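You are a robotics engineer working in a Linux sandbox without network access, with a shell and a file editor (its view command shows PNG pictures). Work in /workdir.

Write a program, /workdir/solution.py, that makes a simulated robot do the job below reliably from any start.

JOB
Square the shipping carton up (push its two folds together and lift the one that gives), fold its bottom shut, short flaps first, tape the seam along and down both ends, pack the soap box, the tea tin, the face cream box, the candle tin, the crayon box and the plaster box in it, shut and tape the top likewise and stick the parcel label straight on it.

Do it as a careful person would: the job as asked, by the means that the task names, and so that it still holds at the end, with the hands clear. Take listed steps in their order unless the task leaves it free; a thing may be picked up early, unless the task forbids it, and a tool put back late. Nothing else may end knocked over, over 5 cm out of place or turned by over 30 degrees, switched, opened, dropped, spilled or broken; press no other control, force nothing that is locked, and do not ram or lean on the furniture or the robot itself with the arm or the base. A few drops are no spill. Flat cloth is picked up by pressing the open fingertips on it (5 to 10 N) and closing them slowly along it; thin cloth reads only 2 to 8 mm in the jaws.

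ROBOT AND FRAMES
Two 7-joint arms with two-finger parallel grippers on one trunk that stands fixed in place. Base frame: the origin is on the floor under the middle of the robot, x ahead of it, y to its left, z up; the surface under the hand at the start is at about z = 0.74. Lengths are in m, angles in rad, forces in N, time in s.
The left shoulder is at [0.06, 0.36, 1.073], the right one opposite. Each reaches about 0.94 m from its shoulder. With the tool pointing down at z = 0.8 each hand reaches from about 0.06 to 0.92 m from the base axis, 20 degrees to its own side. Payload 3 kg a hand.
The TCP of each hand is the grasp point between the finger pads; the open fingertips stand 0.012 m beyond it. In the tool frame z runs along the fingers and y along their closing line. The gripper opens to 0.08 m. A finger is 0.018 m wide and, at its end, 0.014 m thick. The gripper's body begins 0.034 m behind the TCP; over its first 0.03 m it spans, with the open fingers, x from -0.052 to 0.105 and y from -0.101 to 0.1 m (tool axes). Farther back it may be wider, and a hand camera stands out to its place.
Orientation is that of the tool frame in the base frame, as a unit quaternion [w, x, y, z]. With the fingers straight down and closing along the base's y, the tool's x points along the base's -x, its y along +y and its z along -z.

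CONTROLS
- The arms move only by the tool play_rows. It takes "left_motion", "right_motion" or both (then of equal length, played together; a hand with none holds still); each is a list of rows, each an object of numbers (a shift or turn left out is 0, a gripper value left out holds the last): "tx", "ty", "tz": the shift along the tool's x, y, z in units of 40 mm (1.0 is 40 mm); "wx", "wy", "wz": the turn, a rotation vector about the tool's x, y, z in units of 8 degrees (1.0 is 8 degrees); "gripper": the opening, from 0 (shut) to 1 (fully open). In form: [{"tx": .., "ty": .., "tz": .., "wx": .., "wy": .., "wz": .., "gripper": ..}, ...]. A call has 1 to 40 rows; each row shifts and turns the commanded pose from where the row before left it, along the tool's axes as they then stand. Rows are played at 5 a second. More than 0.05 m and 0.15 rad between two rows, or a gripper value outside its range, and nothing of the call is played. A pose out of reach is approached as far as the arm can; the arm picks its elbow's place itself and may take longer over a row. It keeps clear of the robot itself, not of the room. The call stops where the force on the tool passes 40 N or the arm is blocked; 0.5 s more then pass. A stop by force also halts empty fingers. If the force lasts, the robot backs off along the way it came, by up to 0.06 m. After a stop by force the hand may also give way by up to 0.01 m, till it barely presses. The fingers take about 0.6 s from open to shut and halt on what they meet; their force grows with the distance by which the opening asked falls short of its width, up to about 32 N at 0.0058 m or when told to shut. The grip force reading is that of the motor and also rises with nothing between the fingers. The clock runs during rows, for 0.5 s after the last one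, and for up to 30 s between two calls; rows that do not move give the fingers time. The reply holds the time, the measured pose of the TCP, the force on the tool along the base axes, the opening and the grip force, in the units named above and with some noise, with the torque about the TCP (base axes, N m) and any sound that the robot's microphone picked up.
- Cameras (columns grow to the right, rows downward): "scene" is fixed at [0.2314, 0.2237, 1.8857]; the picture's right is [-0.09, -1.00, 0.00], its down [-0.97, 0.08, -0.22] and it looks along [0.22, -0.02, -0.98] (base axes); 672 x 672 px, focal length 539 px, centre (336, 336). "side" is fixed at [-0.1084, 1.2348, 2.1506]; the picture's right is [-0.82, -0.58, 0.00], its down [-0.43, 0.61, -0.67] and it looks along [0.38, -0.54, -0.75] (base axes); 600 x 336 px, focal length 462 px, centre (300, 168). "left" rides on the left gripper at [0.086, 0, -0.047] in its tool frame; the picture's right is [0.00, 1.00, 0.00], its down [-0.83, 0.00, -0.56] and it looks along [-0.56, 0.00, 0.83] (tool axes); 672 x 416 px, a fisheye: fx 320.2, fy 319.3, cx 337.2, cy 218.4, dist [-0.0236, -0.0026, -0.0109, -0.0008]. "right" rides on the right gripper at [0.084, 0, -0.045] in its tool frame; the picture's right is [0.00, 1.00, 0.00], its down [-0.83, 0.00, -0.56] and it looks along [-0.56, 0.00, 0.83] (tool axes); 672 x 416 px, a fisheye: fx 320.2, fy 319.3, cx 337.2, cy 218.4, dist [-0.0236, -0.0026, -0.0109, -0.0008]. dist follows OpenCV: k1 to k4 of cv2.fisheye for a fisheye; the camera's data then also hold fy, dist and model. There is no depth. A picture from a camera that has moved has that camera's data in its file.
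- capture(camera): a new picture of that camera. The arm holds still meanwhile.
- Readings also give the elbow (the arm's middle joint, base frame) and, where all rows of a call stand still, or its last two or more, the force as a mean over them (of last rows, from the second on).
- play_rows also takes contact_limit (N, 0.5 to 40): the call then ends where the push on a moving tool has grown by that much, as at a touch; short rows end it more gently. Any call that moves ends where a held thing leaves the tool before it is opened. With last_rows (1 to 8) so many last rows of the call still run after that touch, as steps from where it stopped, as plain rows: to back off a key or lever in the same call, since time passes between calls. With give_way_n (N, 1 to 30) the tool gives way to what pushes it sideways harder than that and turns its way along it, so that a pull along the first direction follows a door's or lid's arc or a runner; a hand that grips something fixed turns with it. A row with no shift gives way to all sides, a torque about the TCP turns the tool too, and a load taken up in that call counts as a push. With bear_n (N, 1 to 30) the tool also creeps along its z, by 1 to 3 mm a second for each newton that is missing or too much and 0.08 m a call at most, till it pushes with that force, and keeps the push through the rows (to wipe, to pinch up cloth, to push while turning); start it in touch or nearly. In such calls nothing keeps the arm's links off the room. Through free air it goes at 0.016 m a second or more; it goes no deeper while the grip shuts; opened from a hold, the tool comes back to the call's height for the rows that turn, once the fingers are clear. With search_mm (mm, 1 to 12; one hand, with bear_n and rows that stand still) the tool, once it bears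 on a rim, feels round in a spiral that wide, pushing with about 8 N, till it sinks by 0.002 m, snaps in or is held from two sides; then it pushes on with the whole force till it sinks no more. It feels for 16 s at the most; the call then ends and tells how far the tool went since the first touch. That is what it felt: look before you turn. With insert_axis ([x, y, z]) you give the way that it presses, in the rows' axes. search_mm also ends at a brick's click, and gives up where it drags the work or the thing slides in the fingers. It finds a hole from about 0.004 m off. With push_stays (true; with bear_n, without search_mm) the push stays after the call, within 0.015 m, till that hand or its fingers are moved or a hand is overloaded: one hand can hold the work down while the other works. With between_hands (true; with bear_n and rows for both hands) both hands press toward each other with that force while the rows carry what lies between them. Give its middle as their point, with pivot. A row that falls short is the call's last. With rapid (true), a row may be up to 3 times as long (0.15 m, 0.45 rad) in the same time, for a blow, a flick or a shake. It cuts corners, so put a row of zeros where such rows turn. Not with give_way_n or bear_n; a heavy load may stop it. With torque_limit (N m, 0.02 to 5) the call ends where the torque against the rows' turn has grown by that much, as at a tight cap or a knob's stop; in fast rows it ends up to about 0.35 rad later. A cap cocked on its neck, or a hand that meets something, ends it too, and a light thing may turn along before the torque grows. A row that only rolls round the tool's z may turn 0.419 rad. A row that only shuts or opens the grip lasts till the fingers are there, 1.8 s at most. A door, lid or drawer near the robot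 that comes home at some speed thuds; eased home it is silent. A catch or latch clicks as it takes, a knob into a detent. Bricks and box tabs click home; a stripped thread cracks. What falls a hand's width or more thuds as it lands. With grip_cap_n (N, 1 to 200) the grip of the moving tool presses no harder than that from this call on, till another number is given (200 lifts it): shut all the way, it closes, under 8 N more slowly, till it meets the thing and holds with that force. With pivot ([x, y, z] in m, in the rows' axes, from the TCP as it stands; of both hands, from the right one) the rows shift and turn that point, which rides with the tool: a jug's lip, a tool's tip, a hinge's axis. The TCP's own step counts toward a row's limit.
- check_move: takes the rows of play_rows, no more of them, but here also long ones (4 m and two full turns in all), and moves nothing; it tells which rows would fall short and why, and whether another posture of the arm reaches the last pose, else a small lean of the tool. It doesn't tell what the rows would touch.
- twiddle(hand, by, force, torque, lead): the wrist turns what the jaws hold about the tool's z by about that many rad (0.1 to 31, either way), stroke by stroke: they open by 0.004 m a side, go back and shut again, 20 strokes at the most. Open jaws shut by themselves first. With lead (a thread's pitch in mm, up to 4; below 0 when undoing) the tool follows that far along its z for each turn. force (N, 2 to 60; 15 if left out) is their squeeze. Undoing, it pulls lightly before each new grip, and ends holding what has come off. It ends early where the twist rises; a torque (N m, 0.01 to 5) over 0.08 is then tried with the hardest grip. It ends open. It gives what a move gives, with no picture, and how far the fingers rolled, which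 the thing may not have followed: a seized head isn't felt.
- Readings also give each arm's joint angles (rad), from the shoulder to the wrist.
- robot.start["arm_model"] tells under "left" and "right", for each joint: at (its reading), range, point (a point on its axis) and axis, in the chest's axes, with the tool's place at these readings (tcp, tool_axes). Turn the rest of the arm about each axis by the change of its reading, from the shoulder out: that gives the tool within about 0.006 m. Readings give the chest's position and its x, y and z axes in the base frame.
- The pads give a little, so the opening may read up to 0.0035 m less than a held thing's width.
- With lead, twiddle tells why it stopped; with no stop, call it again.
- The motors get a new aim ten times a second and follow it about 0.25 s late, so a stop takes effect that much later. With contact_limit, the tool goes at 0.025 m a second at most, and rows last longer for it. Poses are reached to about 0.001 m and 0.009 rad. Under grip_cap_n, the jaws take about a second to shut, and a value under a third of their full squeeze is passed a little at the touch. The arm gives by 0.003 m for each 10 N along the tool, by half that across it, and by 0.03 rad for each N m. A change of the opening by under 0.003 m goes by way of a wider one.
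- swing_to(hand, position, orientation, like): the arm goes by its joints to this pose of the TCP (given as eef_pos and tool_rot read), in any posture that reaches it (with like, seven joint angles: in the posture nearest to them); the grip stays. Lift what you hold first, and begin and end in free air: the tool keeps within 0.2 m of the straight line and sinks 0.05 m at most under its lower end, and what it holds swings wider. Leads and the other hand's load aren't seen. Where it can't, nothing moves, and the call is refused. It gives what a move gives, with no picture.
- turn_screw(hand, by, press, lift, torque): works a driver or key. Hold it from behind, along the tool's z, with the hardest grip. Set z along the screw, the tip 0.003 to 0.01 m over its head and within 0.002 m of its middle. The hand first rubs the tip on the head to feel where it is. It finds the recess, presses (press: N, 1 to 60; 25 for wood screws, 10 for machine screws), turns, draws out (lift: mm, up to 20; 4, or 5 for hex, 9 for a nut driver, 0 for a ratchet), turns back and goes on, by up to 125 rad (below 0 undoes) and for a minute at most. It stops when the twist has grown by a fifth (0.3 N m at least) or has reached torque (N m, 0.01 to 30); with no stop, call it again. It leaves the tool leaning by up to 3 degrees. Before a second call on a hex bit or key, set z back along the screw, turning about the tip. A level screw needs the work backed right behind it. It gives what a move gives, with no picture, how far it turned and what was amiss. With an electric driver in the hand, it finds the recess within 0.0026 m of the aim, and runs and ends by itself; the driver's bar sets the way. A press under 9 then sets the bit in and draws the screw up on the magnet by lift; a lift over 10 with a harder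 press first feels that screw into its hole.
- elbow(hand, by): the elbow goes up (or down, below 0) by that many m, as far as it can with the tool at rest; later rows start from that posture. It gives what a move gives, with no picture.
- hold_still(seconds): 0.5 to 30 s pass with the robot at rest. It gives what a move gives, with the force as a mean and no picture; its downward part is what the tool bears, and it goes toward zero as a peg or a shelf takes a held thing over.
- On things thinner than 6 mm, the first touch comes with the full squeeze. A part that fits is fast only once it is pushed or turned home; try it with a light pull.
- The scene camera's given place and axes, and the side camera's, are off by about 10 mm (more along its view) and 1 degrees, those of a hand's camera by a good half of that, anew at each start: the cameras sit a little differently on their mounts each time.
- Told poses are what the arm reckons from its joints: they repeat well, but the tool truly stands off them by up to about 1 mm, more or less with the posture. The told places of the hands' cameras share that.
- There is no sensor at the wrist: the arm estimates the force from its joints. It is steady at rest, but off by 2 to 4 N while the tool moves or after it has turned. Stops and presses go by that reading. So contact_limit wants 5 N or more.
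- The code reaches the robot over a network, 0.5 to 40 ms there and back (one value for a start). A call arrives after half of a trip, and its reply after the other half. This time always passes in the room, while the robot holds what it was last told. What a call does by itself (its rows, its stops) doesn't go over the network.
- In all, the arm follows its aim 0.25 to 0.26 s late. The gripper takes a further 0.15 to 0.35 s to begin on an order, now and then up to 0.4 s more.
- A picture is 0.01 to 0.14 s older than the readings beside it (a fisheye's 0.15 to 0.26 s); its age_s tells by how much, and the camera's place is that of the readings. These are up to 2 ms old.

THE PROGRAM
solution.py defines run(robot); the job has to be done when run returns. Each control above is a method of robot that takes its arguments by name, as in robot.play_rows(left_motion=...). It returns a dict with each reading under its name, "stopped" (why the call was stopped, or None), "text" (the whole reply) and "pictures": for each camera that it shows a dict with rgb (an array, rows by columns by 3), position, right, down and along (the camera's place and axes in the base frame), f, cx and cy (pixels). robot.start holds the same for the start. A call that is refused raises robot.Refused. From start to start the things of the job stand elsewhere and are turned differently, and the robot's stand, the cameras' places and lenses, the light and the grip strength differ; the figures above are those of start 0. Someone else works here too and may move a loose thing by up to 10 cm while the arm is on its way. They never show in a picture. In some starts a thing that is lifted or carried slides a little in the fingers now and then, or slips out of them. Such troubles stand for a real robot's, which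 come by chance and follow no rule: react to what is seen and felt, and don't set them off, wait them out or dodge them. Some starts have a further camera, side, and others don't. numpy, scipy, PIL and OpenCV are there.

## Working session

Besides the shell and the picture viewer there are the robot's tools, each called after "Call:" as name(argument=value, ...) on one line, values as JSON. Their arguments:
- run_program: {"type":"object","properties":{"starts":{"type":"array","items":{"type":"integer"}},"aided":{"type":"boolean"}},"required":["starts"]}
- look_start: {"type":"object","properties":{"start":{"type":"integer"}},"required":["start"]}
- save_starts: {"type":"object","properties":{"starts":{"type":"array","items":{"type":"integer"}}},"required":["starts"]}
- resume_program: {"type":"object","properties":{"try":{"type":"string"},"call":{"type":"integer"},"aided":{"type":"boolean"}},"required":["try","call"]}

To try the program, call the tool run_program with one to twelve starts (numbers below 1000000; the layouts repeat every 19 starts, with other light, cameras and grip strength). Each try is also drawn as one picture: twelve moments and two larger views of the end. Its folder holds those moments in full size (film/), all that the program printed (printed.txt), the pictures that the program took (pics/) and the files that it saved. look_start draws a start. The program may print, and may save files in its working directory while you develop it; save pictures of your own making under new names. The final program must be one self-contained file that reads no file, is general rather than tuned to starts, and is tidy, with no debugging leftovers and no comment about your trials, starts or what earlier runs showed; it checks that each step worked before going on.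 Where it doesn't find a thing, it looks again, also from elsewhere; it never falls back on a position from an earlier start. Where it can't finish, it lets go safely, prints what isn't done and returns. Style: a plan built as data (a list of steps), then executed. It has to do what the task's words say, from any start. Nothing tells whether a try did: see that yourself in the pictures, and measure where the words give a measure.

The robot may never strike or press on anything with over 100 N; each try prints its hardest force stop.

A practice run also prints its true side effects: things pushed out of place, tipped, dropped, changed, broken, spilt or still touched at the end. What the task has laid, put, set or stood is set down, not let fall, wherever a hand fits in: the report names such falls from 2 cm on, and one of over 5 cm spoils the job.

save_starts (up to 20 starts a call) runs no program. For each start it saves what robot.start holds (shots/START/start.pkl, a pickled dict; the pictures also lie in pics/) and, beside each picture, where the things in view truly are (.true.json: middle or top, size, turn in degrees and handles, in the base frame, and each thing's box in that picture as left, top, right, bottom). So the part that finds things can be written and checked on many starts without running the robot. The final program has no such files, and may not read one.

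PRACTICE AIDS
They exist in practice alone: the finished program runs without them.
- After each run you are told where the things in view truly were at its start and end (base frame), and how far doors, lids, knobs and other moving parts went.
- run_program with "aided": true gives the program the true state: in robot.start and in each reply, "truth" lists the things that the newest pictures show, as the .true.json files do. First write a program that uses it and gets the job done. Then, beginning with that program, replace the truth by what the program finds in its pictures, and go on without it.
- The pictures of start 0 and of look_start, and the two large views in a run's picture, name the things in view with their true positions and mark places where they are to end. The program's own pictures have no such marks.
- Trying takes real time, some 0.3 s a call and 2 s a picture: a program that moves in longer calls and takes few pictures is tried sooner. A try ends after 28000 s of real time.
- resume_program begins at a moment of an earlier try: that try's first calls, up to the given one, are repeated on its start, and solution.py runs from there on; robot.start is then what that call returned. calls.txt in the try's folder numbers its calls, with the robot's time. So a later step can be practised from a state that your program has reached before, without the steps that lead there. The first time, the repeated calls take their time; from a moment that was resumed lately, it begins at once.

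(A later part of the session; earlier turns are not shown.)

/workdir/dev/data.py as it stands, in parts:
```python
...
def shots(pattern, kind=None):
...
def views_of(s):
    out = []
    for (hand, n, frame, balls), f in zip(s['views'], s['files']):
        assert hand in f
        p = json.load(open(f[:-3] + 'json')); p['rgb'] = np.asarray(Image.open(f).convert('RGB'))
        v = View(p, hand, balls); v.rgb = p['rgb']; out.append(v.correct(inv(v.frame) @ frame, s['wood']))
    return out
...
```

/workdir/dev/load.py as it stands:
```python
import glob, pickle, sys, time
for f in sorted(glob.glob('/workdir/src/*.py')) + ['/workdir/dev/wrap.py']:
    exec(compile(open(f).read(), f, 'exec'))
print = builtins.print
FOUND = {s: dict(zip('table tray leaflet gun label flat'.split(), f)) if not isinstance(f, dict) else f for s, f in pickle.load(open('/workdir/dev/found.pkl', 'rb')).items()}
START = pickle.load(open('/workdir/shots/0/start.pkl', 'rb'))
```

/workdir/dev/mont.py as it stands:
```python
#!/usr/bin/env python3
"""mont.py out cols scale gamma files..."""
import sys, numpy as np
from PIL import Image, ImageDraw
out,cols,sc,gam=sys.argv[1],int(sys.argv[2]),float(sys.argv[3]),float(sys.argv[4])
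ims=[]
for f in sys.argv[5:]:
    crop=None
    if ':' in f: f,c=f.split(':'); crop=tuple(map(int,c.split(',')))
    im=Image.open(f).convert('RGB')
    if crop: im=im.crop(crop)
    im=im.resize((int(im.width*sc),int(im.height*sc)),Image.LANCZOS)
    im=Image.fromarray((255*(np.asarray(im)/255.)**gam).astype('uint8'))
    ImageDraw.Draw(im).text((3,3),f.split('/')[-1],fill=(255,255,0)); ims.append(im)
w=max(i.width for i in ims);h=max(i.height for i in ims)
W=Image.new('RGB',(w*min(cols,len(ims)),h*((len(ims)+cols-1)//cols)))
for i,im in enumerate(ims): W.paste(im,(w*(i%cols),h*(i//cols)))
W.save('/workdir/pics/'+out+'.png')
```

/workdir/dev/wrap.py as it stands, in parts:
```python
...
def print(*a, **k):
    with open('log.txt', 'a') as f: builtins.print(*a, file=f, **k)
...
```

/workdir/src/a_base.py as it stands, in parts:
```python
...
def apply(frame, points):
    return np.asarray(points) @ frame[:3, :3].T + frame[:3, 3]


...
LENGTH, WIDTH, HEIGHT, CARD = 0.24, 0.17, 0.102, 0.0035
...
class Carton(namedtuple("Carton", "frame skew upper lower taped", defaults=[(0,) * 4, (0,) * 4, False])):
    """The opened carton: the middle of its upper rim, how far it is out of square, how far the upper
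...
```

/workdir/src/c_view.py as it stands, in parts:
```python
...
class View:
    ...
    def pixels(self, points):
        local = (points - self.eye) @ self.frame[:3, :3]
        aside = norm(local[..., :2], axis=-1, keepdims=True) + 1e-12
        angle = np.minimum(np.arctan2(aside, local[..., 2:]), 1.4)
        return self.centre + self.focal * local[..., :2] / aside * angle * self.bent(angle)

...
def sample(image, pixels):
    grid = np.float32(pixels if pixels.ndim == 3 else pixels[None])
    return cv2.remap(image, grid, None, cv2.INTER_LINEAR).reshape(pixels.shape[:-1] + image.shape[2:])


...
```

```bash
cd /workdir; dev/lg 053_start2 1 2; grep -h "TAPE\|HANDLE\|INSIDE\|FINGERS\|CARTON" runs/053_start2/log.txt; echo; grep -h "TAPE\|HANDLE\|CARTON" runs/053_start4/log.txt; ls runs/053_start2/pics | head -80 | tr '\n' ' '
```

```text
--- 053_start2
== 1 make room round the flat carton (call 20,cpu 15,05:37)
 #21 play9 t=35.0 L(.618,.042,.966) F(6,-2,3) o3.6 R(.639,-.156,.966) F(-1,1,0) o3.3 | 
FLAT (.636,.007,-84) err [ 1. -3.] 0
 #25 play4 t=39.1 L(.618,.037,.776) F(7,-1,2) o3.6 R(.639,-.162,.779) F(2,2,0) o3.3 | 
 #26 play4 t=40.4 L(.618,.037,.764) F(4,-0,8) o3.6 R(.639,-.162,.767) F(-3,-0,12) o3.3 | 
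 #27 play9 t=42.8 L(.587,.043,.764) F(8,-1,7) o3.3 R(.572,-.156,.767) F(6,0,11) o2.7 | C=600,12,742,-94,0 
 #28 play2 t=43.7 L(.585,.042,.820) F(7,-1,0) o3.6 R(.569,-.156,.821) F(1,2,0) o3.3 | 
 #29 play12 t=46.7 L(.605,.114,.973) F(6,-1,2) o29.7 R(.528,-.210,.988) F(2,1,-0) o80.1 | 
FLAT (.599,.015,-94) err [0. 3.] 0
== 2 square the carton up (call 32,cpu 19,05:38)
 #33 play5 t=51.0 L(.607,.156,.783) F(7,-2,1) o29.7 R(.582,-.247,.798) F(1,0,1) o80.1 | 
 #34 play2 t=52.0 L(.608,.156,.765) F(6,-2,2) o29.7 R(.582,-.247,.773) F(1,2,1) o80.1 | 
 #35 play8 t=53.9 L(.607,.148,.754) F(6,-2,3) o29.7 R(.583,-.238,.768) F(1,1,-1) o80.1 | C=599,15,742,-94,0 STOP stopped in row 8 (left hand): the force on the tool passed its limit at 40 N
TROUBLE square:1567>go:452
Trouble in the step 'square the carton up': stopped in row 8 (left hand): the force on the tool passed its limit at 40 N
 #37 play1 t=54.8 L(.607,.148,.754) F(7,-1,2) o39.6 | 
 #38 play13 t=57.9 L(.608,.148,.952) F(7,-2,2) o39.6 R(.583,-.238,.967) F(1,0,0) o80.1 | 
== 1 make room round the flat carton (call 38,cpu 19,05:38)
 #39 play12 t=61.5 L(.588,.044,.964) F(8,-0,3) o3.3 R(.574,-.154,.967) F(2,1,1) o3.6 | 
FLAT (.599,.011,-94) err [-0. -4.] 0
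 #43 play4 t=65.7 L(.588,.041,.776) F(7,-2,2) o3.3 R(.574,-.158,.779) F(1,1,1) o3.6 | 
 #44 play4 t=67.1 L(.588,.040,.764) F(5,0,9) o3.3 R(.574,-.158,.767) F(-3,1,13) o3.6 | 
 #45 play2 t=68.0 L(.588,.042,.765) F(8,-4,8) o3.3 R(.572,-.156,.767) F(4,-3,11) o3.6 | 
 #46 play2 t=69.0 L(.586,.044,.821) F(6,-2,2) o3.3 R(.568,-.154,.823) F(2,2,1) o3.6 | C=598,17,742,-95,0 
 #47 play12 t=72.0 L(.606,.115,.972) F(7,-0,1) o30.3 R(.528,-.209,.989) F(1,0,1) o79.5 | 
FLAT (.599,.020,-94) err [1. 3.] 0
== 2 square the carton up (call 50,cpu 23,05:38)
 #51 play5 t=76.3 L(.610,.160,.783) F(5,-0,3) o30.3 R(.579,-.242,.799) F(0,1,-0) o79.5 | 
 #52 play2 t=77.3 L(.610,.160,.764) F(6,-1,2) o30.3 R(.579,-.242,.774) F(1,-0,2) o79.5 | 
 #53 play8 t=79.4 L(.610,.148,.753) F(7,12,5) o30.3 R(.580,-.234,.768) F(0,-14,1) o80.1 | 
 #54 play18 t=83.5 R(.585,-.191,.875) F(0,-11,6) o80.1 | lw=42 
 #56 play8 t=87.1 R(.579,-.240,.791) F(1,2,1) o79.5 | lw=11 C=598,12,742,-94,0 
 #57 play18 t=91.2 R(.594,-.083,.930) F(1,-4,20) o79.8 | lw=98 C=597,-24,742,-94,0 
 #58 play3 t=92.3 L(.613,.201,.853) F(7,-1,2) o30.3 | lw=100 
 #59 play3 t=93.4 L(.683,.215,.963) F(7,-0,1) o30.3 | 
 #60 play9 t=95.7 R(.603,.021,.883) F(-2,-10,27) o80.1 | lw=135 C=600,-14,742,-94,0 
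 #62 play13 t=103.3 R(.590,-.110,.982) F(0,0,-0) o79.5 | lw=88 
 #63 play8 t=105.5 L(.495,.112,1.066) F(5,-1,-1) o30.3 R(.495,-.164,1.068) F(2,1,1) o79.5 | 
CARTON (.547,-.013,-93) sk 2 [0 0 0 0] moved [11. 1.] err [-1. -0.] 0 0 0
CARTON (0.547,-0.013,-93) sk 2 [0 0 0 0] moved [11.  1.] err [-1. -0.] 0 0 0
CARTON (0.563,0.006,89) sk -1 [ 0 -2  0  0] moved [3. 1.] err [ 1. -1.] 0 -1 2
CARTON (0.564,0.010,-8) sk 2 [-2  0  0  0] moved [8. 0.] err [ 0. -1.] 0 0 2
CARTON (0.564,0.012,-8) sk 1 [68 70 -2  0] moved [2. 0.] err [-1.  0.] 0 -1 1
CARTON (0.559,0.002,-4) sk 1 [90 90 90 90] moved [12.  5.] err [-1. -3.] 0 0 0
HANDLE 0.48
HANDLE 0.71
CARTON (0.560,0.008,-3) sk 1 [90 90 90 90] moved [6. 1.] err [-0. -1.] 1 0 0
TAPE ['seam', 'far end'] 0000133333333333 777777721100 7650000000000000
CARTON (0.561,0.008,-3) sk 1 [90 90 90 90] moved [1. 0.] err [ 0. -1.] 0 0 0
CARTON (0.562,0.006,-4) sk 1 [90 90 90 90] moved [2. 0.] err [ 1. -2.] 0 1 0
HANDLE 0.48
HANDLE 0.71
CARTON (0.562,0.006,-3) sk 2 [90 90 90 90] moved [0. 0.] err [ 1. -2.] 0 1 0
HANDLE 0.48
HANDLE 0.71
CARTON (0.562,0.006,-4) sk 2 [90 90 90 90] moved [1. 0.] err [ 2. -2.] 0 1 0
HANDLE 0.49
HANDLE 0.69
CARTON (0.560,0.010,-3) sk 1 [90 90 90 90] moved [4. 1.] err [-1. -2.] 1 0 0
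TAPE ['seam'] 0000023333333333 788777731100 7666555100000000
CARTON (0.522,0.013,-88) sk 0 [90 90 90 90] moved [4. 2.] err [-1. -2.] 1 -1 0
CARTON (0.578,0.014,1) sk 0 [-2  0  2  0] moved [4. 1.] err [-0. -2.] 1 1 2
CARTON (0.559,0.014,-8) sk -0 [0 0 0 0] moved [2. 0.] err [ 0. -2.] 0 0 1
CARTON (0.559,0.015,-7) sk -0 [-48 -48   0   2] moved [1. 0.] err [ 0. -2.] 0 1 2
CARTON (0.558,0.016,-7) sk 0 [-48 -50 -46 -46] moved [1. 0.] err [-0. -1.] 1 1 4
FINGERS 1 q0.64
CARTON (0.557,0.013,-8) sk -0 [-48 -50 -44 -48] moved [3. 0.] err [-2. -4.] 0 0 4
INSIDE 0.87
FINGERS 1 q0.60
CARTON (0.557,0.012,-8) sk -1 [-48 -48 -44 -48] moved [1. 0.] err [-2. -4.] 0 0 2
INSIDE 0.49
FINGERS 0 q0.75
CARTON (0.557,0.013,-8) sk -1 [-48 -48 -44 -48] moved [1. 0.] err [-2. -3.] 0 -1 2
INSIDE 0.92
FINGERS 2 q0.66
CARTON (0.626,-0.005,8) sk -1 [-48 -48 -42  48] moved [72. 16.] err [-2. -2.] 1 0 123
INSIDE 0.44
FINGERS 1 q0.80
CARTON (0.627,-0.006,8) sk -1 [-48 -46 -42  48] moved [2. 0.] err [-1. -4.] 0 0 123
INSIDE 0.75
FINGERS 1 q0.78
CARTON (0.629,-0.007,8) sk -1 [-48 -46 -42  48] moved [2. 0.] err [-1. -4.] 0 0 123
INSIDE 0.72
CARTON (0.629,-0.004,8) sk -1 [-48 -48 -44  52] moved [3. 0.] err [-2. -1.] 0 0 127
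CARTON (0.629,-0.004,8) sk -1 [-48 -48 -44  52] moved [0. 0.] err [-1. -1.] 0 0 127
CARTON (0.629,-0.004,9) sk -1 [-48 -48 -44  52] moved [0. 0.] err [-1. -1.] 0 0 127

CARTON (0.544,0.137,-95) sk 0 [0 0 0 0] moved [8. 0.] err [-1.  3.] 0 -1 0
CARTON (0.564,0.037,91) sk 2 [ 0  0 -2  0] moved [3. 1.] err [-0.  3.] 0 0 2
CARTON (0.565,0.032,-8) sk 3 [0 0 0 0] moved [2. 0.] err [1. 2.] 0 -1 1
CARTON (0.567,0.032,-8) sk 2 [68 68  0  0] moved [1. 0.] err [1. 3.] 0 0 1
CARTON (0.564,0.028,-5) sk 1 [90 90 90 90] moved [5. 4.] err [1. 1.] 0 1 0
HANDLE 0.36
HANDLE 0.41
CARTON NOT SEEN; guess (0.564,0.028,-5) sk 1 [90 90 90 90] truth (0.626,0.054,18) sk -2 [90 90 90 90]
CARTON NOT SEEN; guess (0.564,0.028,-5) sk 1 [90 90 90 90] truth (0.626,0.054,18) sk -2 [90 90 90 90]
CARTON (0.612,0.049,13) sk 6 [90 90 90 90] moved [52. 18.] err [-14.  -5.] 5 8 0
TAPE ['seam', 'near end', 'far end'] 0000000000000000 320000000000 0111015555444410
CARTON (0.625,0.056,18) sk -2 [90 90 90 90] moved [15.  5.] err [-1.  2.] 0 0 0
CARTON (0.627,0.057,18) sk -1 [90 90 90 90] moved [3. 0.] err [1. 3.] 0 1 0
HANDLE 0.36
CARTON (0.629,0.058,18) sk -1 [90 90 90 90] moved [1. 0.] err [2. 4.] 0 1 0
HANDLE 0.38
CARTON (0.629,0.058,18) sk -0 [90 90 90 90] moved [1. 0.] err [2. 3.] 0 2 0
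HANDLE 0.37
CARTON (0.629,0.058,18) sk -1 [90 90 90 90] moved [1. 0.] err [2. 4.] 0 1 0
HANDLE 0.38
000_left.json 000_left.png 000_right.json 000_right.png 000_scene.json 000_scene.png 000_side.json 000_side.png 003_left.json 003_left.png 004_right.json 004_right.png 008_left.json 008_left.png 009_right.json 009_right.png 012_left.json 012_left.png 013_right.json 013_right.png 017_left.json 017_left.png 018_right.json 018_right.png 021_left.json 021_left.png 022_right.json 022_right.png 026_left.json 026_left.png 027_right.json 027_right.png 036_left.json 036_left.png 037_right.json 037_right.png 042_scene.json 042_scene.png 048_left.json 048_left.png 049_right.json 049_right.png 058_left.json 058_left.png 059_right.json 059_right.png 079_left.json 079_left.png 080_right.json 080_right.png 099_left.json 099_left.png 100_right.json 100_right.png 113_left.json 113_left.png 114_right.json 114_right.png 123_left.json 123_left.png 124_right.json 124_right.png 141_right.json 141_right.png 145_right.json 145_right.png 150_right.json 150_right.png 155_right.json 155_right.png 180_left.json 180_left.png 181_right.json 181_right.png 184_left.json 184_left.png 185_right.json 185_right.png 186_scene.json 186_scene.png 
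```

```bash
cd /workdir; dev/lg 053_start4 8 11; dev/lg 053_start2 9 10 | head -24; dev/lg 053_start2 20 20
```

```text
--- 053_start4
== 8 take the tape gun (call 98,cpu 43,05:41)
 #99 play10 t=187.9 R(.637,-.274,.925) F(2,1,1) o45.3 | 
GUN (.569,-.273,-1) err [3. 2.] 0
 #102 play3 t=190.6 R(.609,-.273,.804) F(2,-1,0) o45.3 | 
 #103 play2 t=193.1 R(.609,-.274,.754) F(0,1,2) o45.3 | 
 #104 play1 t=194.8 R(.609,-.274,.753) F(-0,2,-0) o21.9 M-.0 | bluet@r=43,1,-16,17,-16 
HANDLE .36
 #107 play2 t=196.9 R(.608,-.273,.844) F(-0,2,-5) o21.9 M.1 | 
== 9 start the tape on the bottom's far end (call 107,cpu 44,05:42)
WAY right .10 swings 0
 #108 play23 t=206.1 R(.819,.022,1.137) F(0,2,-7) o21.9 M.3 | 
HANDLE .41
 #111 play8 t=209.3 R(.843,.021,1.029) F(0,2,-5) o21.9 M.2 | 
 #112 play26 t=215.1 R(.705,.032,1.132) F(1,0,-6) o21.9 M.2 | heard: rip,rip 
== 10 tape the bottom's seam and near end (call 112,cpu 48,05:43)
 #113 play4 t=216.4 R(.698,.033,1.100) F(0,-0,-2) o21.9 M.3 | 
 #114 play2 t=217.3 L(.506,.042,.962) F(1,1,-1) o60.0 | 
 #115 play12 t=220.5 L(.570,.101,.974) F(-1,2,0) o80.0 | 
 #116 play2 t=221.4 L(.571,.101,.948) F(-1,3,1) o80.0 | C=572,116,876,175,90 
 #117 play2 t=222.3 L(.571,.101,.944) F(-2,4,5) o79.8 | 
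 #118 play2 t=223.2 L(.571,.101,.944) F(-1,2,11) o79.8 | 
 #119 play1 t=224.0 L(.571,.101,.944) F(-5,3,17) o79.8 | 
 #120 play20 t=228.5 R(.320,.063,1.094) F(-0,-2,-7) o21.9 M.6 | heard: snap,rip 
 #121 play3 t=229.6 R(.307,.065,1.083) F(1,0,-7) o21.9 M.4 | 
 #122 play11 t=232.3 R(.286,.070,1.015) F(-18,2,11) o23.0 M-1.0 | C=580,121,876,-177,90 bluet@r=45,-2,-12,22,-18 
 #123 play8 t=234.4 R(.346,.064,1.070) F(-22,0,21) o23.9 M-.4 | ftf=-9 C=585,126,876,-169,90 
 #124 play2 t=235.3 R(.366,.061,1.076) F(-23,-1,24) o23.9 M-.3 | ftf=-12 C=588,129,875,-165,90 
 #125 play2 t=236.7 R(.391,.057,1.077) F(1,0,-6) o22.1 M.4 | ftf=-4 C=596,134,876,-162,90 bluet@r=44,1,-13,16,-18 STOP stopped in row 2 (right hand): the force on the tool passed its limit at 42 N
 #126 play2 t=237.6 R(.393,.058,1.064) F(0,1,-5) o22.1 M.5 | 
 #127 play7 t=239.7 R(.357,.060,1.164) F(-1,0,-6) o22.1 M.4 | heard: snap 
 #128 play3 t=240.8 L(.577,.162,1.028) F(-1,2,-2) o80.0 | lw=92 
== 11 put the tape gun back (call 128,cpu 48,05:43)
 #129 play20 t=245.4 R(.608,-.273,.831) F(-1,0,-2) o21.9 M.1 | 
 #130 play2 t=248.8 R(.607,-.273,.756) F(-0,1,-5) o21.9 M.3 | 
 #131 play1 t=249.9 R(.607,-.273,.757) F(-0,0,-2) o44.9 | 
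 #132 play2 t=250.9 R(.607,-.273,.827) F(1,1,-2) o44.9 | 
== 8 take the tape gun (call 173,cpu 57,05:45)
 #174 play13 t=303.6 R(.639,-.275,.924) F(1,2,0) o44.6 | 
GUN (.569,-.272,0) err [4. 2.] 1
 #177 play3 t=306.2 R(.610,-.273,.804) F(-0,2,-1) o44.6 | 
 #178 play2 t=308.8 R(.609,-.272,.754) F(2,-0,1) o44.6 | 
 #179 play1 t=310.4 R(.609,-.273,.754) F(2,-0,4) o21.9 M.3 | bluet@r=43,-0,-15,17,-15 
HANDLE .36
 #182 play2 t=312.5 R(.609,-.272,.844) F(-0,1,-3) o21.9 M.3 | 
== 9 start the tape on the bottom's far end (call 182,cpu 58,05:46)
WAY right 10.84 swings 0
TROUBLE start_tape:1801>reach:477
Trouble in the step 'start the tape on the bottom's far end': the right arm finds no clear way
 #184 play1 t=313.7 R(.609,-.272,.830) F(1,-1,-2) o21.9 M.4 | 
 #185 play2 t=317.2 R(.609,-.272,.755) F(0,1,-4) o21.9 M.2 | 
 #186 play1 t=318.3 R(.609,-.273,.755) F(-0,1,-0) o35.9 | bluet=566,-272,769,0,0 
 #187 play13 t=321.4 R(.609,-.272,.955) F(0,1,-2) o35.9 | 
== 8 take the tape gun (call 190,cpu 59,05:46)
 #191 play13 t=329.4 R(.639,-.273,.924) F(1,1,-2) o44.9 | 
GUN (.569,-.271,0) err [3. 1.] 0
 #194 play3 t=332.2 R(.609,-.271,.804) F(0,-0,-1) o44.9 | 
 #195 play2 t=334.7 R(.609,-.271,.754) F(-1,1,0) o44.9 | 
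 #196 play1 t=336.1 R(.609,-.271,.754) F(-0,1,-0) o21.9 M-.2 | 
HANDLE .38
 #199 play2 t=338.2 R(.609,-.271,.844) F(-0,1,-5) o21.9 M.3 | 
== 9 start the tape on the bottom's far end (call 199,cpu 60,05:47)
WAY right 11.39 swings 0
TROUBLE start_tape:1801>reach:477
Trouble in the step 'start the tape on the bottom's far end': the right arm finds no clear way
 #201 play1 t=339.4 R(.609,-.271,.830) F(0,-0,-4) o21.9 M.3 | 
 #202 play2 t=343.1 R(.609,-.272,.755) F(-0,0,-2) o21.9 M.2 | 
 #203 play1 t=344.2 R(.609,-.271,.755) F(-0,1,0) o35.9 | 
 #204 play13 t=347.3 R(.609,-.271,.955) F(-2,0,-1) o35.9 | 
== 8 take the tape gun (call 207,cpu 61,05:47)
 #208 play13 t=355.2 R(.639,-.271,.924) F(-1,2,1) o44.9 | 
GUN (.569,-.269,0) err [3. 2.] 0
 #211 play3 t=357.9 R(.610,-.269,.804) F(-0,-1,0) o44.9 | C=597,136,876,-162,90 
 #212 play2 t=360.5 R(.610,-.270,.754) F(1,0,3) o44.9 | 
 #213 play1 t=362.1 R(.609,-.270,.754) F(2,1,2) o21.9 M.2 | 
HANDLE .37
 #216 play2 t=364.2 R(.610,-.270,.844) F(0,2,-4) o21.9 M.2 | 
== 9 start the tape on the bottom's far end (call 216,cpu 62,05:48)
WAY right 17.49 swings 0
TROUBLE start_tape:1801>reach:477
Trouble in the step 'start the tape on the bottom's far end': the right arm finds no clear way
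 #218 play1 t=365.4 R(.610,-.270,.830) F(-0,0,-3) o21.9 M.2 | 
 #219 play2 t=369.1 R(.609,-.270,.755) F(1,-0,-5) o21.9 M.4 | 
 #220 play1 t=370.4 R(.610,-.270,.755) F(0,1,-1) o35.9 | 
 #221 play13 t=373.5 R(.609,-.269,.956) F(1,1,-0) o35.9 | 
== 8 take the tape gun (call 224,cpu 63,05:48)
 #225 play13 t=381.5 R(.640,-.269,.924) F(2,0,1) o44.9 | 
GUN (.570,-.268,1) err [3. 2.] 1
 #228 play3 t=384.2 R(.611,-.268,.805) F(0,0,1) o44.9 | 
 #229 play2 t=386.7 R(.610,-.268,.754) F(-1,-2,-0) o44.9 | 
 #230 play1 t=388.4 R(.610,-.267,.754) F(-1,-2,-0) o21.9 M.1 | 
HANDLE .38
 #233 play2 t=390.5 R(.610,-.269,.843) F(0,0,-6) o21.9 M.3 | 
== 9 start the tape on the bottom's far end (call 233,cpu 64,05:49)
WAY right 25.34 swings 0
TROUBLE start_tape:1801>reach:477
Trouble in the step 'start the tape on the bottom's far end': the right arm finds no clear way
--- 053_start2
== 9 start the tape on the bottom's far end (call 126,cpu 45,05:42)
 #127 play23 t=226.4 R(.813,-.001,1.137) F(-2,-3,-11) o21.9 M-.2 | 
HANDLE .71
 #130 play8 t=229.6 R(.837,-.001,1.032) F(0,-3,-9) o21.9 M-.4 | 
 #131 play26 t=235.3 R(.699,.008,1.134) F(1,-2,-8) o21.9 M-.1 | heard: rip 
== 10 tape the bottom's seam and near end (call 131,cpu 46,05:43)
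 #132 play4 t=236.7 R(.692,.008,1.103) F(0,-2,-2) o21.9 M.4 | heard: rip 
 #133 play2 t=237.6 L(.504,.020,.964) F(1,0,2) o59.7 | 
 #134 play16 t=241.5 L(.564,.074,.975) F(6,-2,1) o79.8 | 
 #135 play2 t=242.4 L(.564,.073,.949) F(4,-2,0) o79.8 | 
 #136 play2 t=243.3 L(.564,.073,.944) F(5,-1,4) o79.8 | C=567,93,876,176,90 
 #137 play2 t=244.2 L(.564,.073,.944) F(2,-1,13) o79.8 | 
 #138 play1 t=245.0 L(.564,.073,.944) F(2,-0,16) o79.8 | 
 #139 play20 t=249.5 R(.313,.031,1.094) F(-1,-2,-5) o21.9 M.2 | bluet@r=37,0,-18,18,-9 heard: rip,rip,rip,rip 
 #140 play3 t=250.6 R(.300,.033,1.082) F(-1,-1,-7) o21.9 M.6 | 
 #141 play11 t=253.3 R(.284,.033,1.011) F(-5,0,-5) o25.8 M1.1 | bluet@r=36,7,-16,5,-11 heard: rip,rip 
 #142 play8 t=255.4 R(.344,.030,1.060) F(-4,-1,-9) o25.8 M.8 | heard: snap 
 #143 play5 t=256.9 R(.352,.029,1.162) F(-0,-2,-10) o22.2 M.0 | bluet@r=34,1,-18,17,-9 
 #144 play3 t=258.0 L(.568,.134,1.024) F(5,-2,0) o79.8 | C=567,95,876,176,90 
== 9 start the tape on the bottom's far end (call 193,cpu 53,05:46)
WAY right .11 swings 0
 #194 play23 t=335.5 R(.817,.004,1.139) F(-0,-2,-10) o21.9 M-.3 | 
HANDLE .71
--- 053_start2
== 20 pack the candle tin (call 398,cpu 84,05:58)
 #399 play10 t=665.5 L(.575,.241,.862) F(-7,0,1) o65.7 R(.444,-.187,1.125) F(-2,2,0) o80.1 | ftf=-60 C=568,185,788,9,68 soapb=673,72,807,99,22 teati=660,165,776,128,22 facec=491,116,785,98,22 
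ITEM cand False truth (.568,.244,62)
 #402 play6 t=668.3 L(.481,.329,1.068) F(-4,-1,-3) o65.7 | ftf=-46 C=569,174,792,9,90 soapb=674,62,761,98,0 teati=661,155,768,126,0 facec=492,108,768,98,0 
ITEM cand (.567,.243,-15) err [-1. -1.] 13
 #405 play6 t=671.2 L(.574,.242,.816) F(-6,5,4) o65.7 | ftf=-93 C=614,95,792,7,90 soapb=711,-14,761,96,0 teati=702,78,768,123,0 facec=530,40,768,95,0 
 #406 play1 t=673.5 L(.575,.241,.771) F(-2,-0,4) o65.7 | ftf=-132 
FINGERS 2 q.66
 #409 play1 t=676.2 L(.574,.241,.771) F(-1,1,4) o50.7 | candle@l=2,0,12 
 #410 play2 t=677.3 L(.574,.241,.860) F(-1,-0,-2) o50.7 | ftf=-75 C=615,84,792,8,90 soapb=716,-21,761,98,0 teati=704,70,768,125,0 facec=533,26,768,97,0 
 #411 play12 t=680.2 L(.561,.044,.939) F(5,1,1) o50.7 | 
CARTON (.626,-.005,8) sk -1 [-48 -48 -42 48] moved [72. 16.] err [-2. -2.] 1 0 123
 #414 play9 t=684.6 L(.622,.025,.801) F(4,-1,-0) o50.7 | 
 #415 play1 t=686.3 L(.622,.025,.770) F(0,-1,0) o50.7 | 
 #416 play1 t=687.4 L(.622,.025,.770) F(0,-1,-0) o63.9 | candle=621,32,761,-5,0 
 #417 play4 t=688.7 L(.622,.026,.939) F(0,1,-0) o63.9 | 
 #418 play1 t=689.4 L(.622,.025,.939) F(0,1,-0) o63.9 | 
INSIDE .44
```

```bash
cd /workdir; python3 dev/mont.py pics/m.png 2 1 1 runs/053_start2/pics/184_left.png runs/053_start2/pics/185_right.png; ls runs/053_start4/pics/*.png | xargs -n1 basename | tr '\n' ' '
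```

```text
000_left.png 000_right.png 000_scene.png 000_side.png 003_left.png 004_right.png 008_left.png 009_right.png 012_left.png 013_right.png 017_left.png 018_right.png 022_left.png 023_right.png 027_left.png 028_right.png 037_left.png 038_right.png 061_left.png 062_right.png 074_left.png 075_right.png 086_left.png 087_right.png 097_left.png 098_right.png 120_right.png 124_right.png 129_right.png 134_right.png 162_left.png 163_right.png 170_left.png 171_right.png 175_left.png 176_right.png 179_left.png 180_right.png 181_scene.png 186_left.png 187_right.png 202_right.png 205_right.png 211_right.png 213_scene.png 220_right.png 224_right.png 229_right.png 231_scene.png 238_right.png 241_right.png 247_right.png 249_scene.png 256_right.png 259_right.png 265_right.png 267_scene.png Traceback (most recent call last):
  File "/workdir/dev/mont.py", line 18, in <module>
    W.save('/workdir/pics/'+out+'.png')
    ~~~~~~^^^^^^^^^^^^^^^^^^^^^^^^^^^^^
    fp = builtins.open(filename, "w+b")
FileNotFoundError: [Errno 2] No such file or directory: '/workdir/pics/pics/m.png.png'
```

View /workdir/pics/m.png

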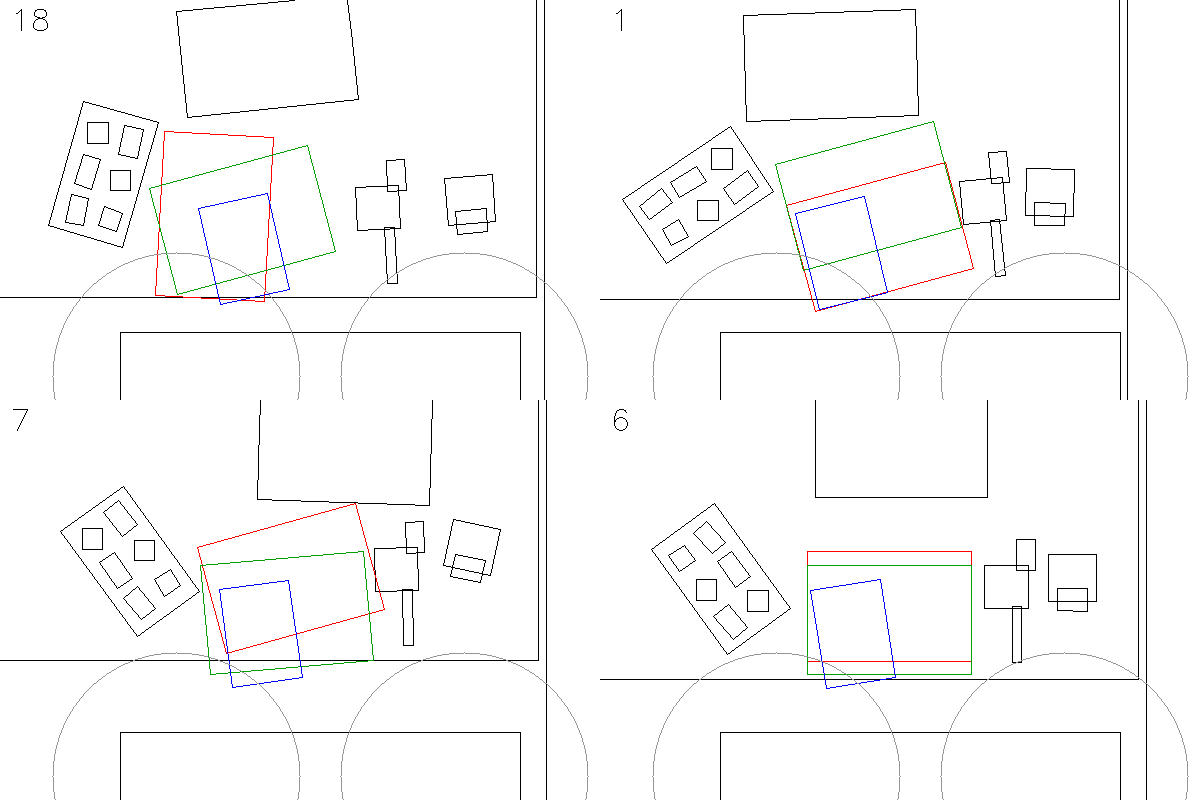

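```bash
cd /workdir; sed -n '395,404p' runs/053_start2/calls.txt | cut -c1-200; ls runs/053_start2/pics/*.png | xargs -n1 basename | tail -42 | tr '\n' ' '; python3 dev/mont.py m 2 1 1 runs/053_start2/pics/184_left.png runs/053_start2/pics/185_right.png runs/053_start4/pics/179_left.png runs/053_start4/pics/180_right.png
```

```text
395 661.0 s play_rows
396 661.8 s play_rows
397 662.8 s hold_still
398 662.8 s capture
399 665.5 s play_rows
400 666.5 s hold_still
401 666.5 s capture
402 668.3 s play_rows
403 669.3 s hold_still
404 669.3 s capture
339_right.png 348_left.png 349_right.png 357_left.png 358_right.png 369_left.png 370_right.png 373_left.png 377_left.png 382_right.png 394_left.png 397_left.png 401_left.png 406_right.png 417_left.png 421_left.png 425_left.png 430_right.png 441_left.png 444_left.png 448_left.png 452_left.png 457_right.png 464_left.png 467_left.png 471_left.png 477_right.png 488_left.png 491_left.png 495_left.png 500_right.png 508_left.png 509_scene.png 514_left.png 515_right.png 516_scene.png 520_left.png 521_right.png 522_scene.png 526_left.png 527_right.png 528_scene.png 
```

View /workdir/pics/m.png

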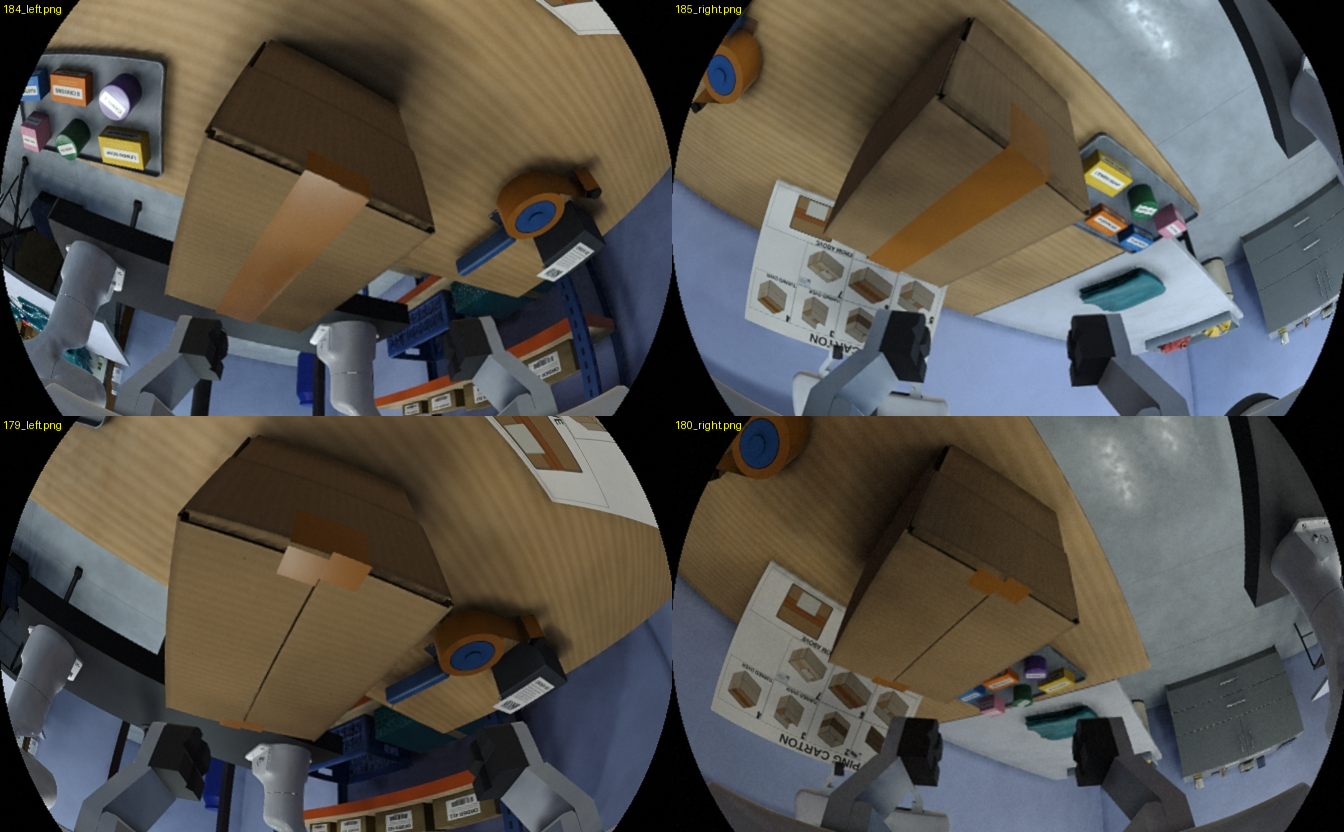

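```bash
cd /workdir; for d in runs/0[45]*; do [ -f $d/log.txt ] && grep -A7 "^== .*start the tape\|^== .*tape the" $d/log.txt | grep "play2[456] .*M" | grep -v "1.13[789]) F" | sed "s|^|$(basename $d)|" | cut -c1-150; done | tail -24
```

```text
049_start12  #315 play26 t=530.6 R(0.650,0.090,1.048) F(-3,-1,-3) o21.8 M-0.3 | btf=90 bw=92 ftf=90 lbf=90 ltf=90 lw=88 C[0.509, 0.166, 0.792] -2/90 h
050_start12  #315 play26 t=530.4 R(0.650,0.090,1.048) F(-3,-2,-3) o21.8 M-0.3 | btf=90 bw=92 fbf=90 ftf=90 ltf=90 lw=88 rtf=90 rw=88 C[0.509, 0.166, 0
052_start2  #103 play26 t=196.1 R(0.706,-0.010,1.134) F(2,-3,-6) o21.9 M0.0 |  heard: rip, rip 
052_start3  #109 play26 t=200.7 R(0.716,0.012,1.134) F(-2,5,2) o22.0 M0.0 |  heard: rip, rip, rip 
052_start3  #342 play26 t=577.3 R(0.701,-0.003,1.049) F(-1,5,-0) o22.0 M0.1 |  heard: rip, rip 
052_start4  #105 play26 t=201.6 R(0.711,0.012,1.132) F(3,-1,-7) o21.9 M0.4 | C=583,103,876,171,90 heard: rip, rip 
052_start4  #331 play26 t=572.7 R(0.705,0.020,1.048) F(4,-1,-6) o21.9 M0.5 |  
053_start2  #131 play26 t=235.3 R(0.699,0.008,1.134) F(1,-2,-8) o21.9 M-0.1 |  heard: rip 
053_start2  #198 play26 t=345.1 R(0.702,0.012,1.133) F(1,-4,-8) o21.9 M-0.0 |  
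053_start2  #221 play26 t=392.5 R(0.703,0.012,1.133) F(2,-1,-10) o21.9 M-0.2 |  
053_start2  #249 play26 t=445.6 R(0.704,0.012,1.133) F(-1,-0,-10) o21.9 M-0.2 |  heard: rip, rip 
053_start4  #112 play26 t=215.1 R(0.705,0.032,1.132) F(1,0,-6) o21.9 M0.2 |  heard: rip, rip 
```

```bash
cd /workdir; python3 dev/mont.py m 3 0.66 1 runs/053_start2/pics/441_left.png runs/053_start2/pics/444_left.png runs/053_start2/pics/448_left.png
```

```text
(no output)
```

View /workdir/pics/m.png

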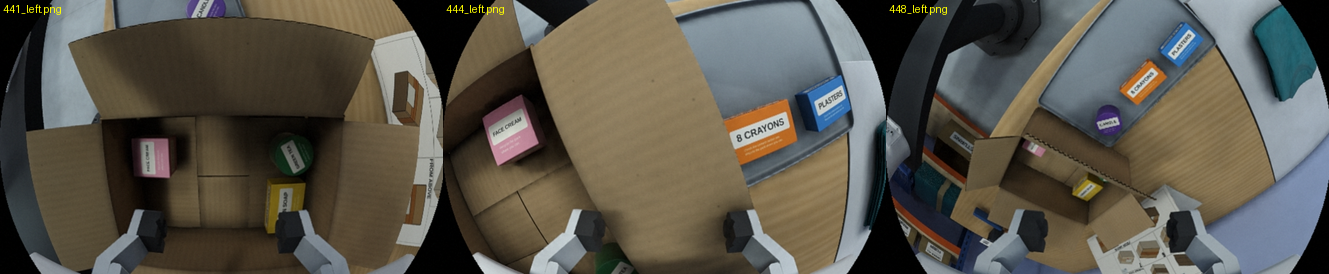

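```bash
cd /workdir; cat dev/data.py; cat > /tmp/t.py <<'E'
exec(open('/workdir/dev/data.py').read())
for s in shots('053*','tape'):
    vs=views_of(s); c=Carton(*s['args'][0]); e=LENGTH/2+CARD
    for name,spots,v in (('nearR',[(-e,z) for z in (-.015,-.03,-.07)],vs[1]),('topR',[(x,.002) for x in (-.08,0,.08)],vs[1]),('topL',[(x,.002) for x in (-.08,0,.03,.06,.11)],vs[0]),('farL',[(e,z) for z in (-.01,-.03,-.07)],vs[0])):
        out=[]
        for x,z in spots:
            p=apply(c.frame,[(x,y,z) for y in (-0.006, 0.006, -0.065, -0.055, 0.055, 0.065)]); L=sample(cv2.blur(v.light,(3,3)),v.pixels(p)); out.append(str(np.int32(100*(L[:2].mean(0)-np.median(L[2:],0)))))
        print(name,*out)
E
python3 /tmp/t.py
```

```text
"""recorded views with truth"""
exec(open('/workdir/dev/load.py').read())
import json, os
from PIL import Image
exec(open('/workdir/dev/aid.py').read().split('def record(')[0])
def shots(pattern, kind=None):
    for d in sorted(glob.glob('/workdir/runs/' + pattern)):
        if not os.path.exists(d + '/shots.pkl'): continue
        pics = [p for p in sorted(glob.glob(d + '/pics/*.png'), key=lambda p: int(os.path.basename(p).split('_')[0])) if '/000_' not in p]
        S = pickle.load(open(d + '/shots.pkl', 'rb'))
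        ok = lambda o: all(v[1] + o <= len(pics) and v[0] in pics[v[1] - 1 + o] and norm(json.load(open(pics[v[1] - 1 + o][:-3] + 'json'))['position'] - v[2][:3, 3]) < .025 for s in S for v in s['views'])
        off = next((o for o in (0, 1, 2) if ok(o)), None)
        if off is None: continue
        for k, s in enumerate(S):
            if kind and s['kind'] != kind: continue
            s['name'] = f"{os.path.basename(d).replace('start', '')}:{k} step {s['step']}"; s['files'] = [pics[v[1] - 1 + off] for v in s['views']]
            yield s
def views_of(s):
    out = []
    for (hand, n, frame, balls), f in zip(s['views'], s['files']):
        assert hand in f
        p = json.load(open(f[:-3] + 'json')); p['rgb'] = np.asarray(Image.open(f).convert('RGB'))
        v = View(p, hand, balls); v.rgb = p['rgb']; out.append(v.correct(inv(v.frame) @ frame, s['wood']))
    return out
def draw(view, *sets, gamma=.7, scale=1):
    im = np.ascontiguousarray(np.uint8(255 * (view.rgb / 255) ** gamma)); im = cv2.resize(im, None, fx=scale, fy=scale, interpolation=cv2.INTER_CUBIC)
    for (pieces, solids), col in zip(sets, ((0, 255, 0), (255, 0, 0), (0, 0, 255))):
        for p in view.pixels(pieces.mean(1)[view.sees(pieces.mean(1), solids)]): cv2.circle(im, tuple(np.int32(np.rint((p + .5) * scale - .5))), 0 if scale == 1 else 1, col, -1)
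    return im
def save(ims, cols=2, name='m'):
    ims = ims + [ims[0] * 0] * (-len(ims) % cols)
    Image.fromarray(np.vstack([np.hstack(ims[i:i + cols]) for i in range(0, len(ims), cols)])).save(f'/workdir/pics/{name}.png')
nearR [  6 -11 -30] [  6  -9 -29] [-1 -1 -1]
topR [  6 -18 -74] [  5 -18 -71] [  4 -18 -68]
topL [11 -2 -8] [ 12  -3 -22] [ 10  -2 -17] [13  2 -7] [20 17 22]
farL [ 12  -9 -56] [2 0 0] [4 5 4]
nearR [  9  -7 -26] [ 10  -6 -25] [2 2 2]
topR [ 10 -13 -72] [  5 -18 -71] [  4 -18 -68]
topL [15  0 -7] [ 12  -3 -22] [ 12  -2 -19] [15  3 -7] [20 16 23]
farL [ 16  -6 -50] [ 14  -6 -47] [3 3 1]
nearR [5 3 3] [7 6 7] [6 4 6]
topR [-2 -1 -1] [0 2 3] [2 2 5]
topL [ -1  -9 -19] [1 2 2] [-2 -1  0] [-21 -23 -27] [3 4 4]
farL [34 22 10] [50 36 17] [ 13  -4 -33]
```

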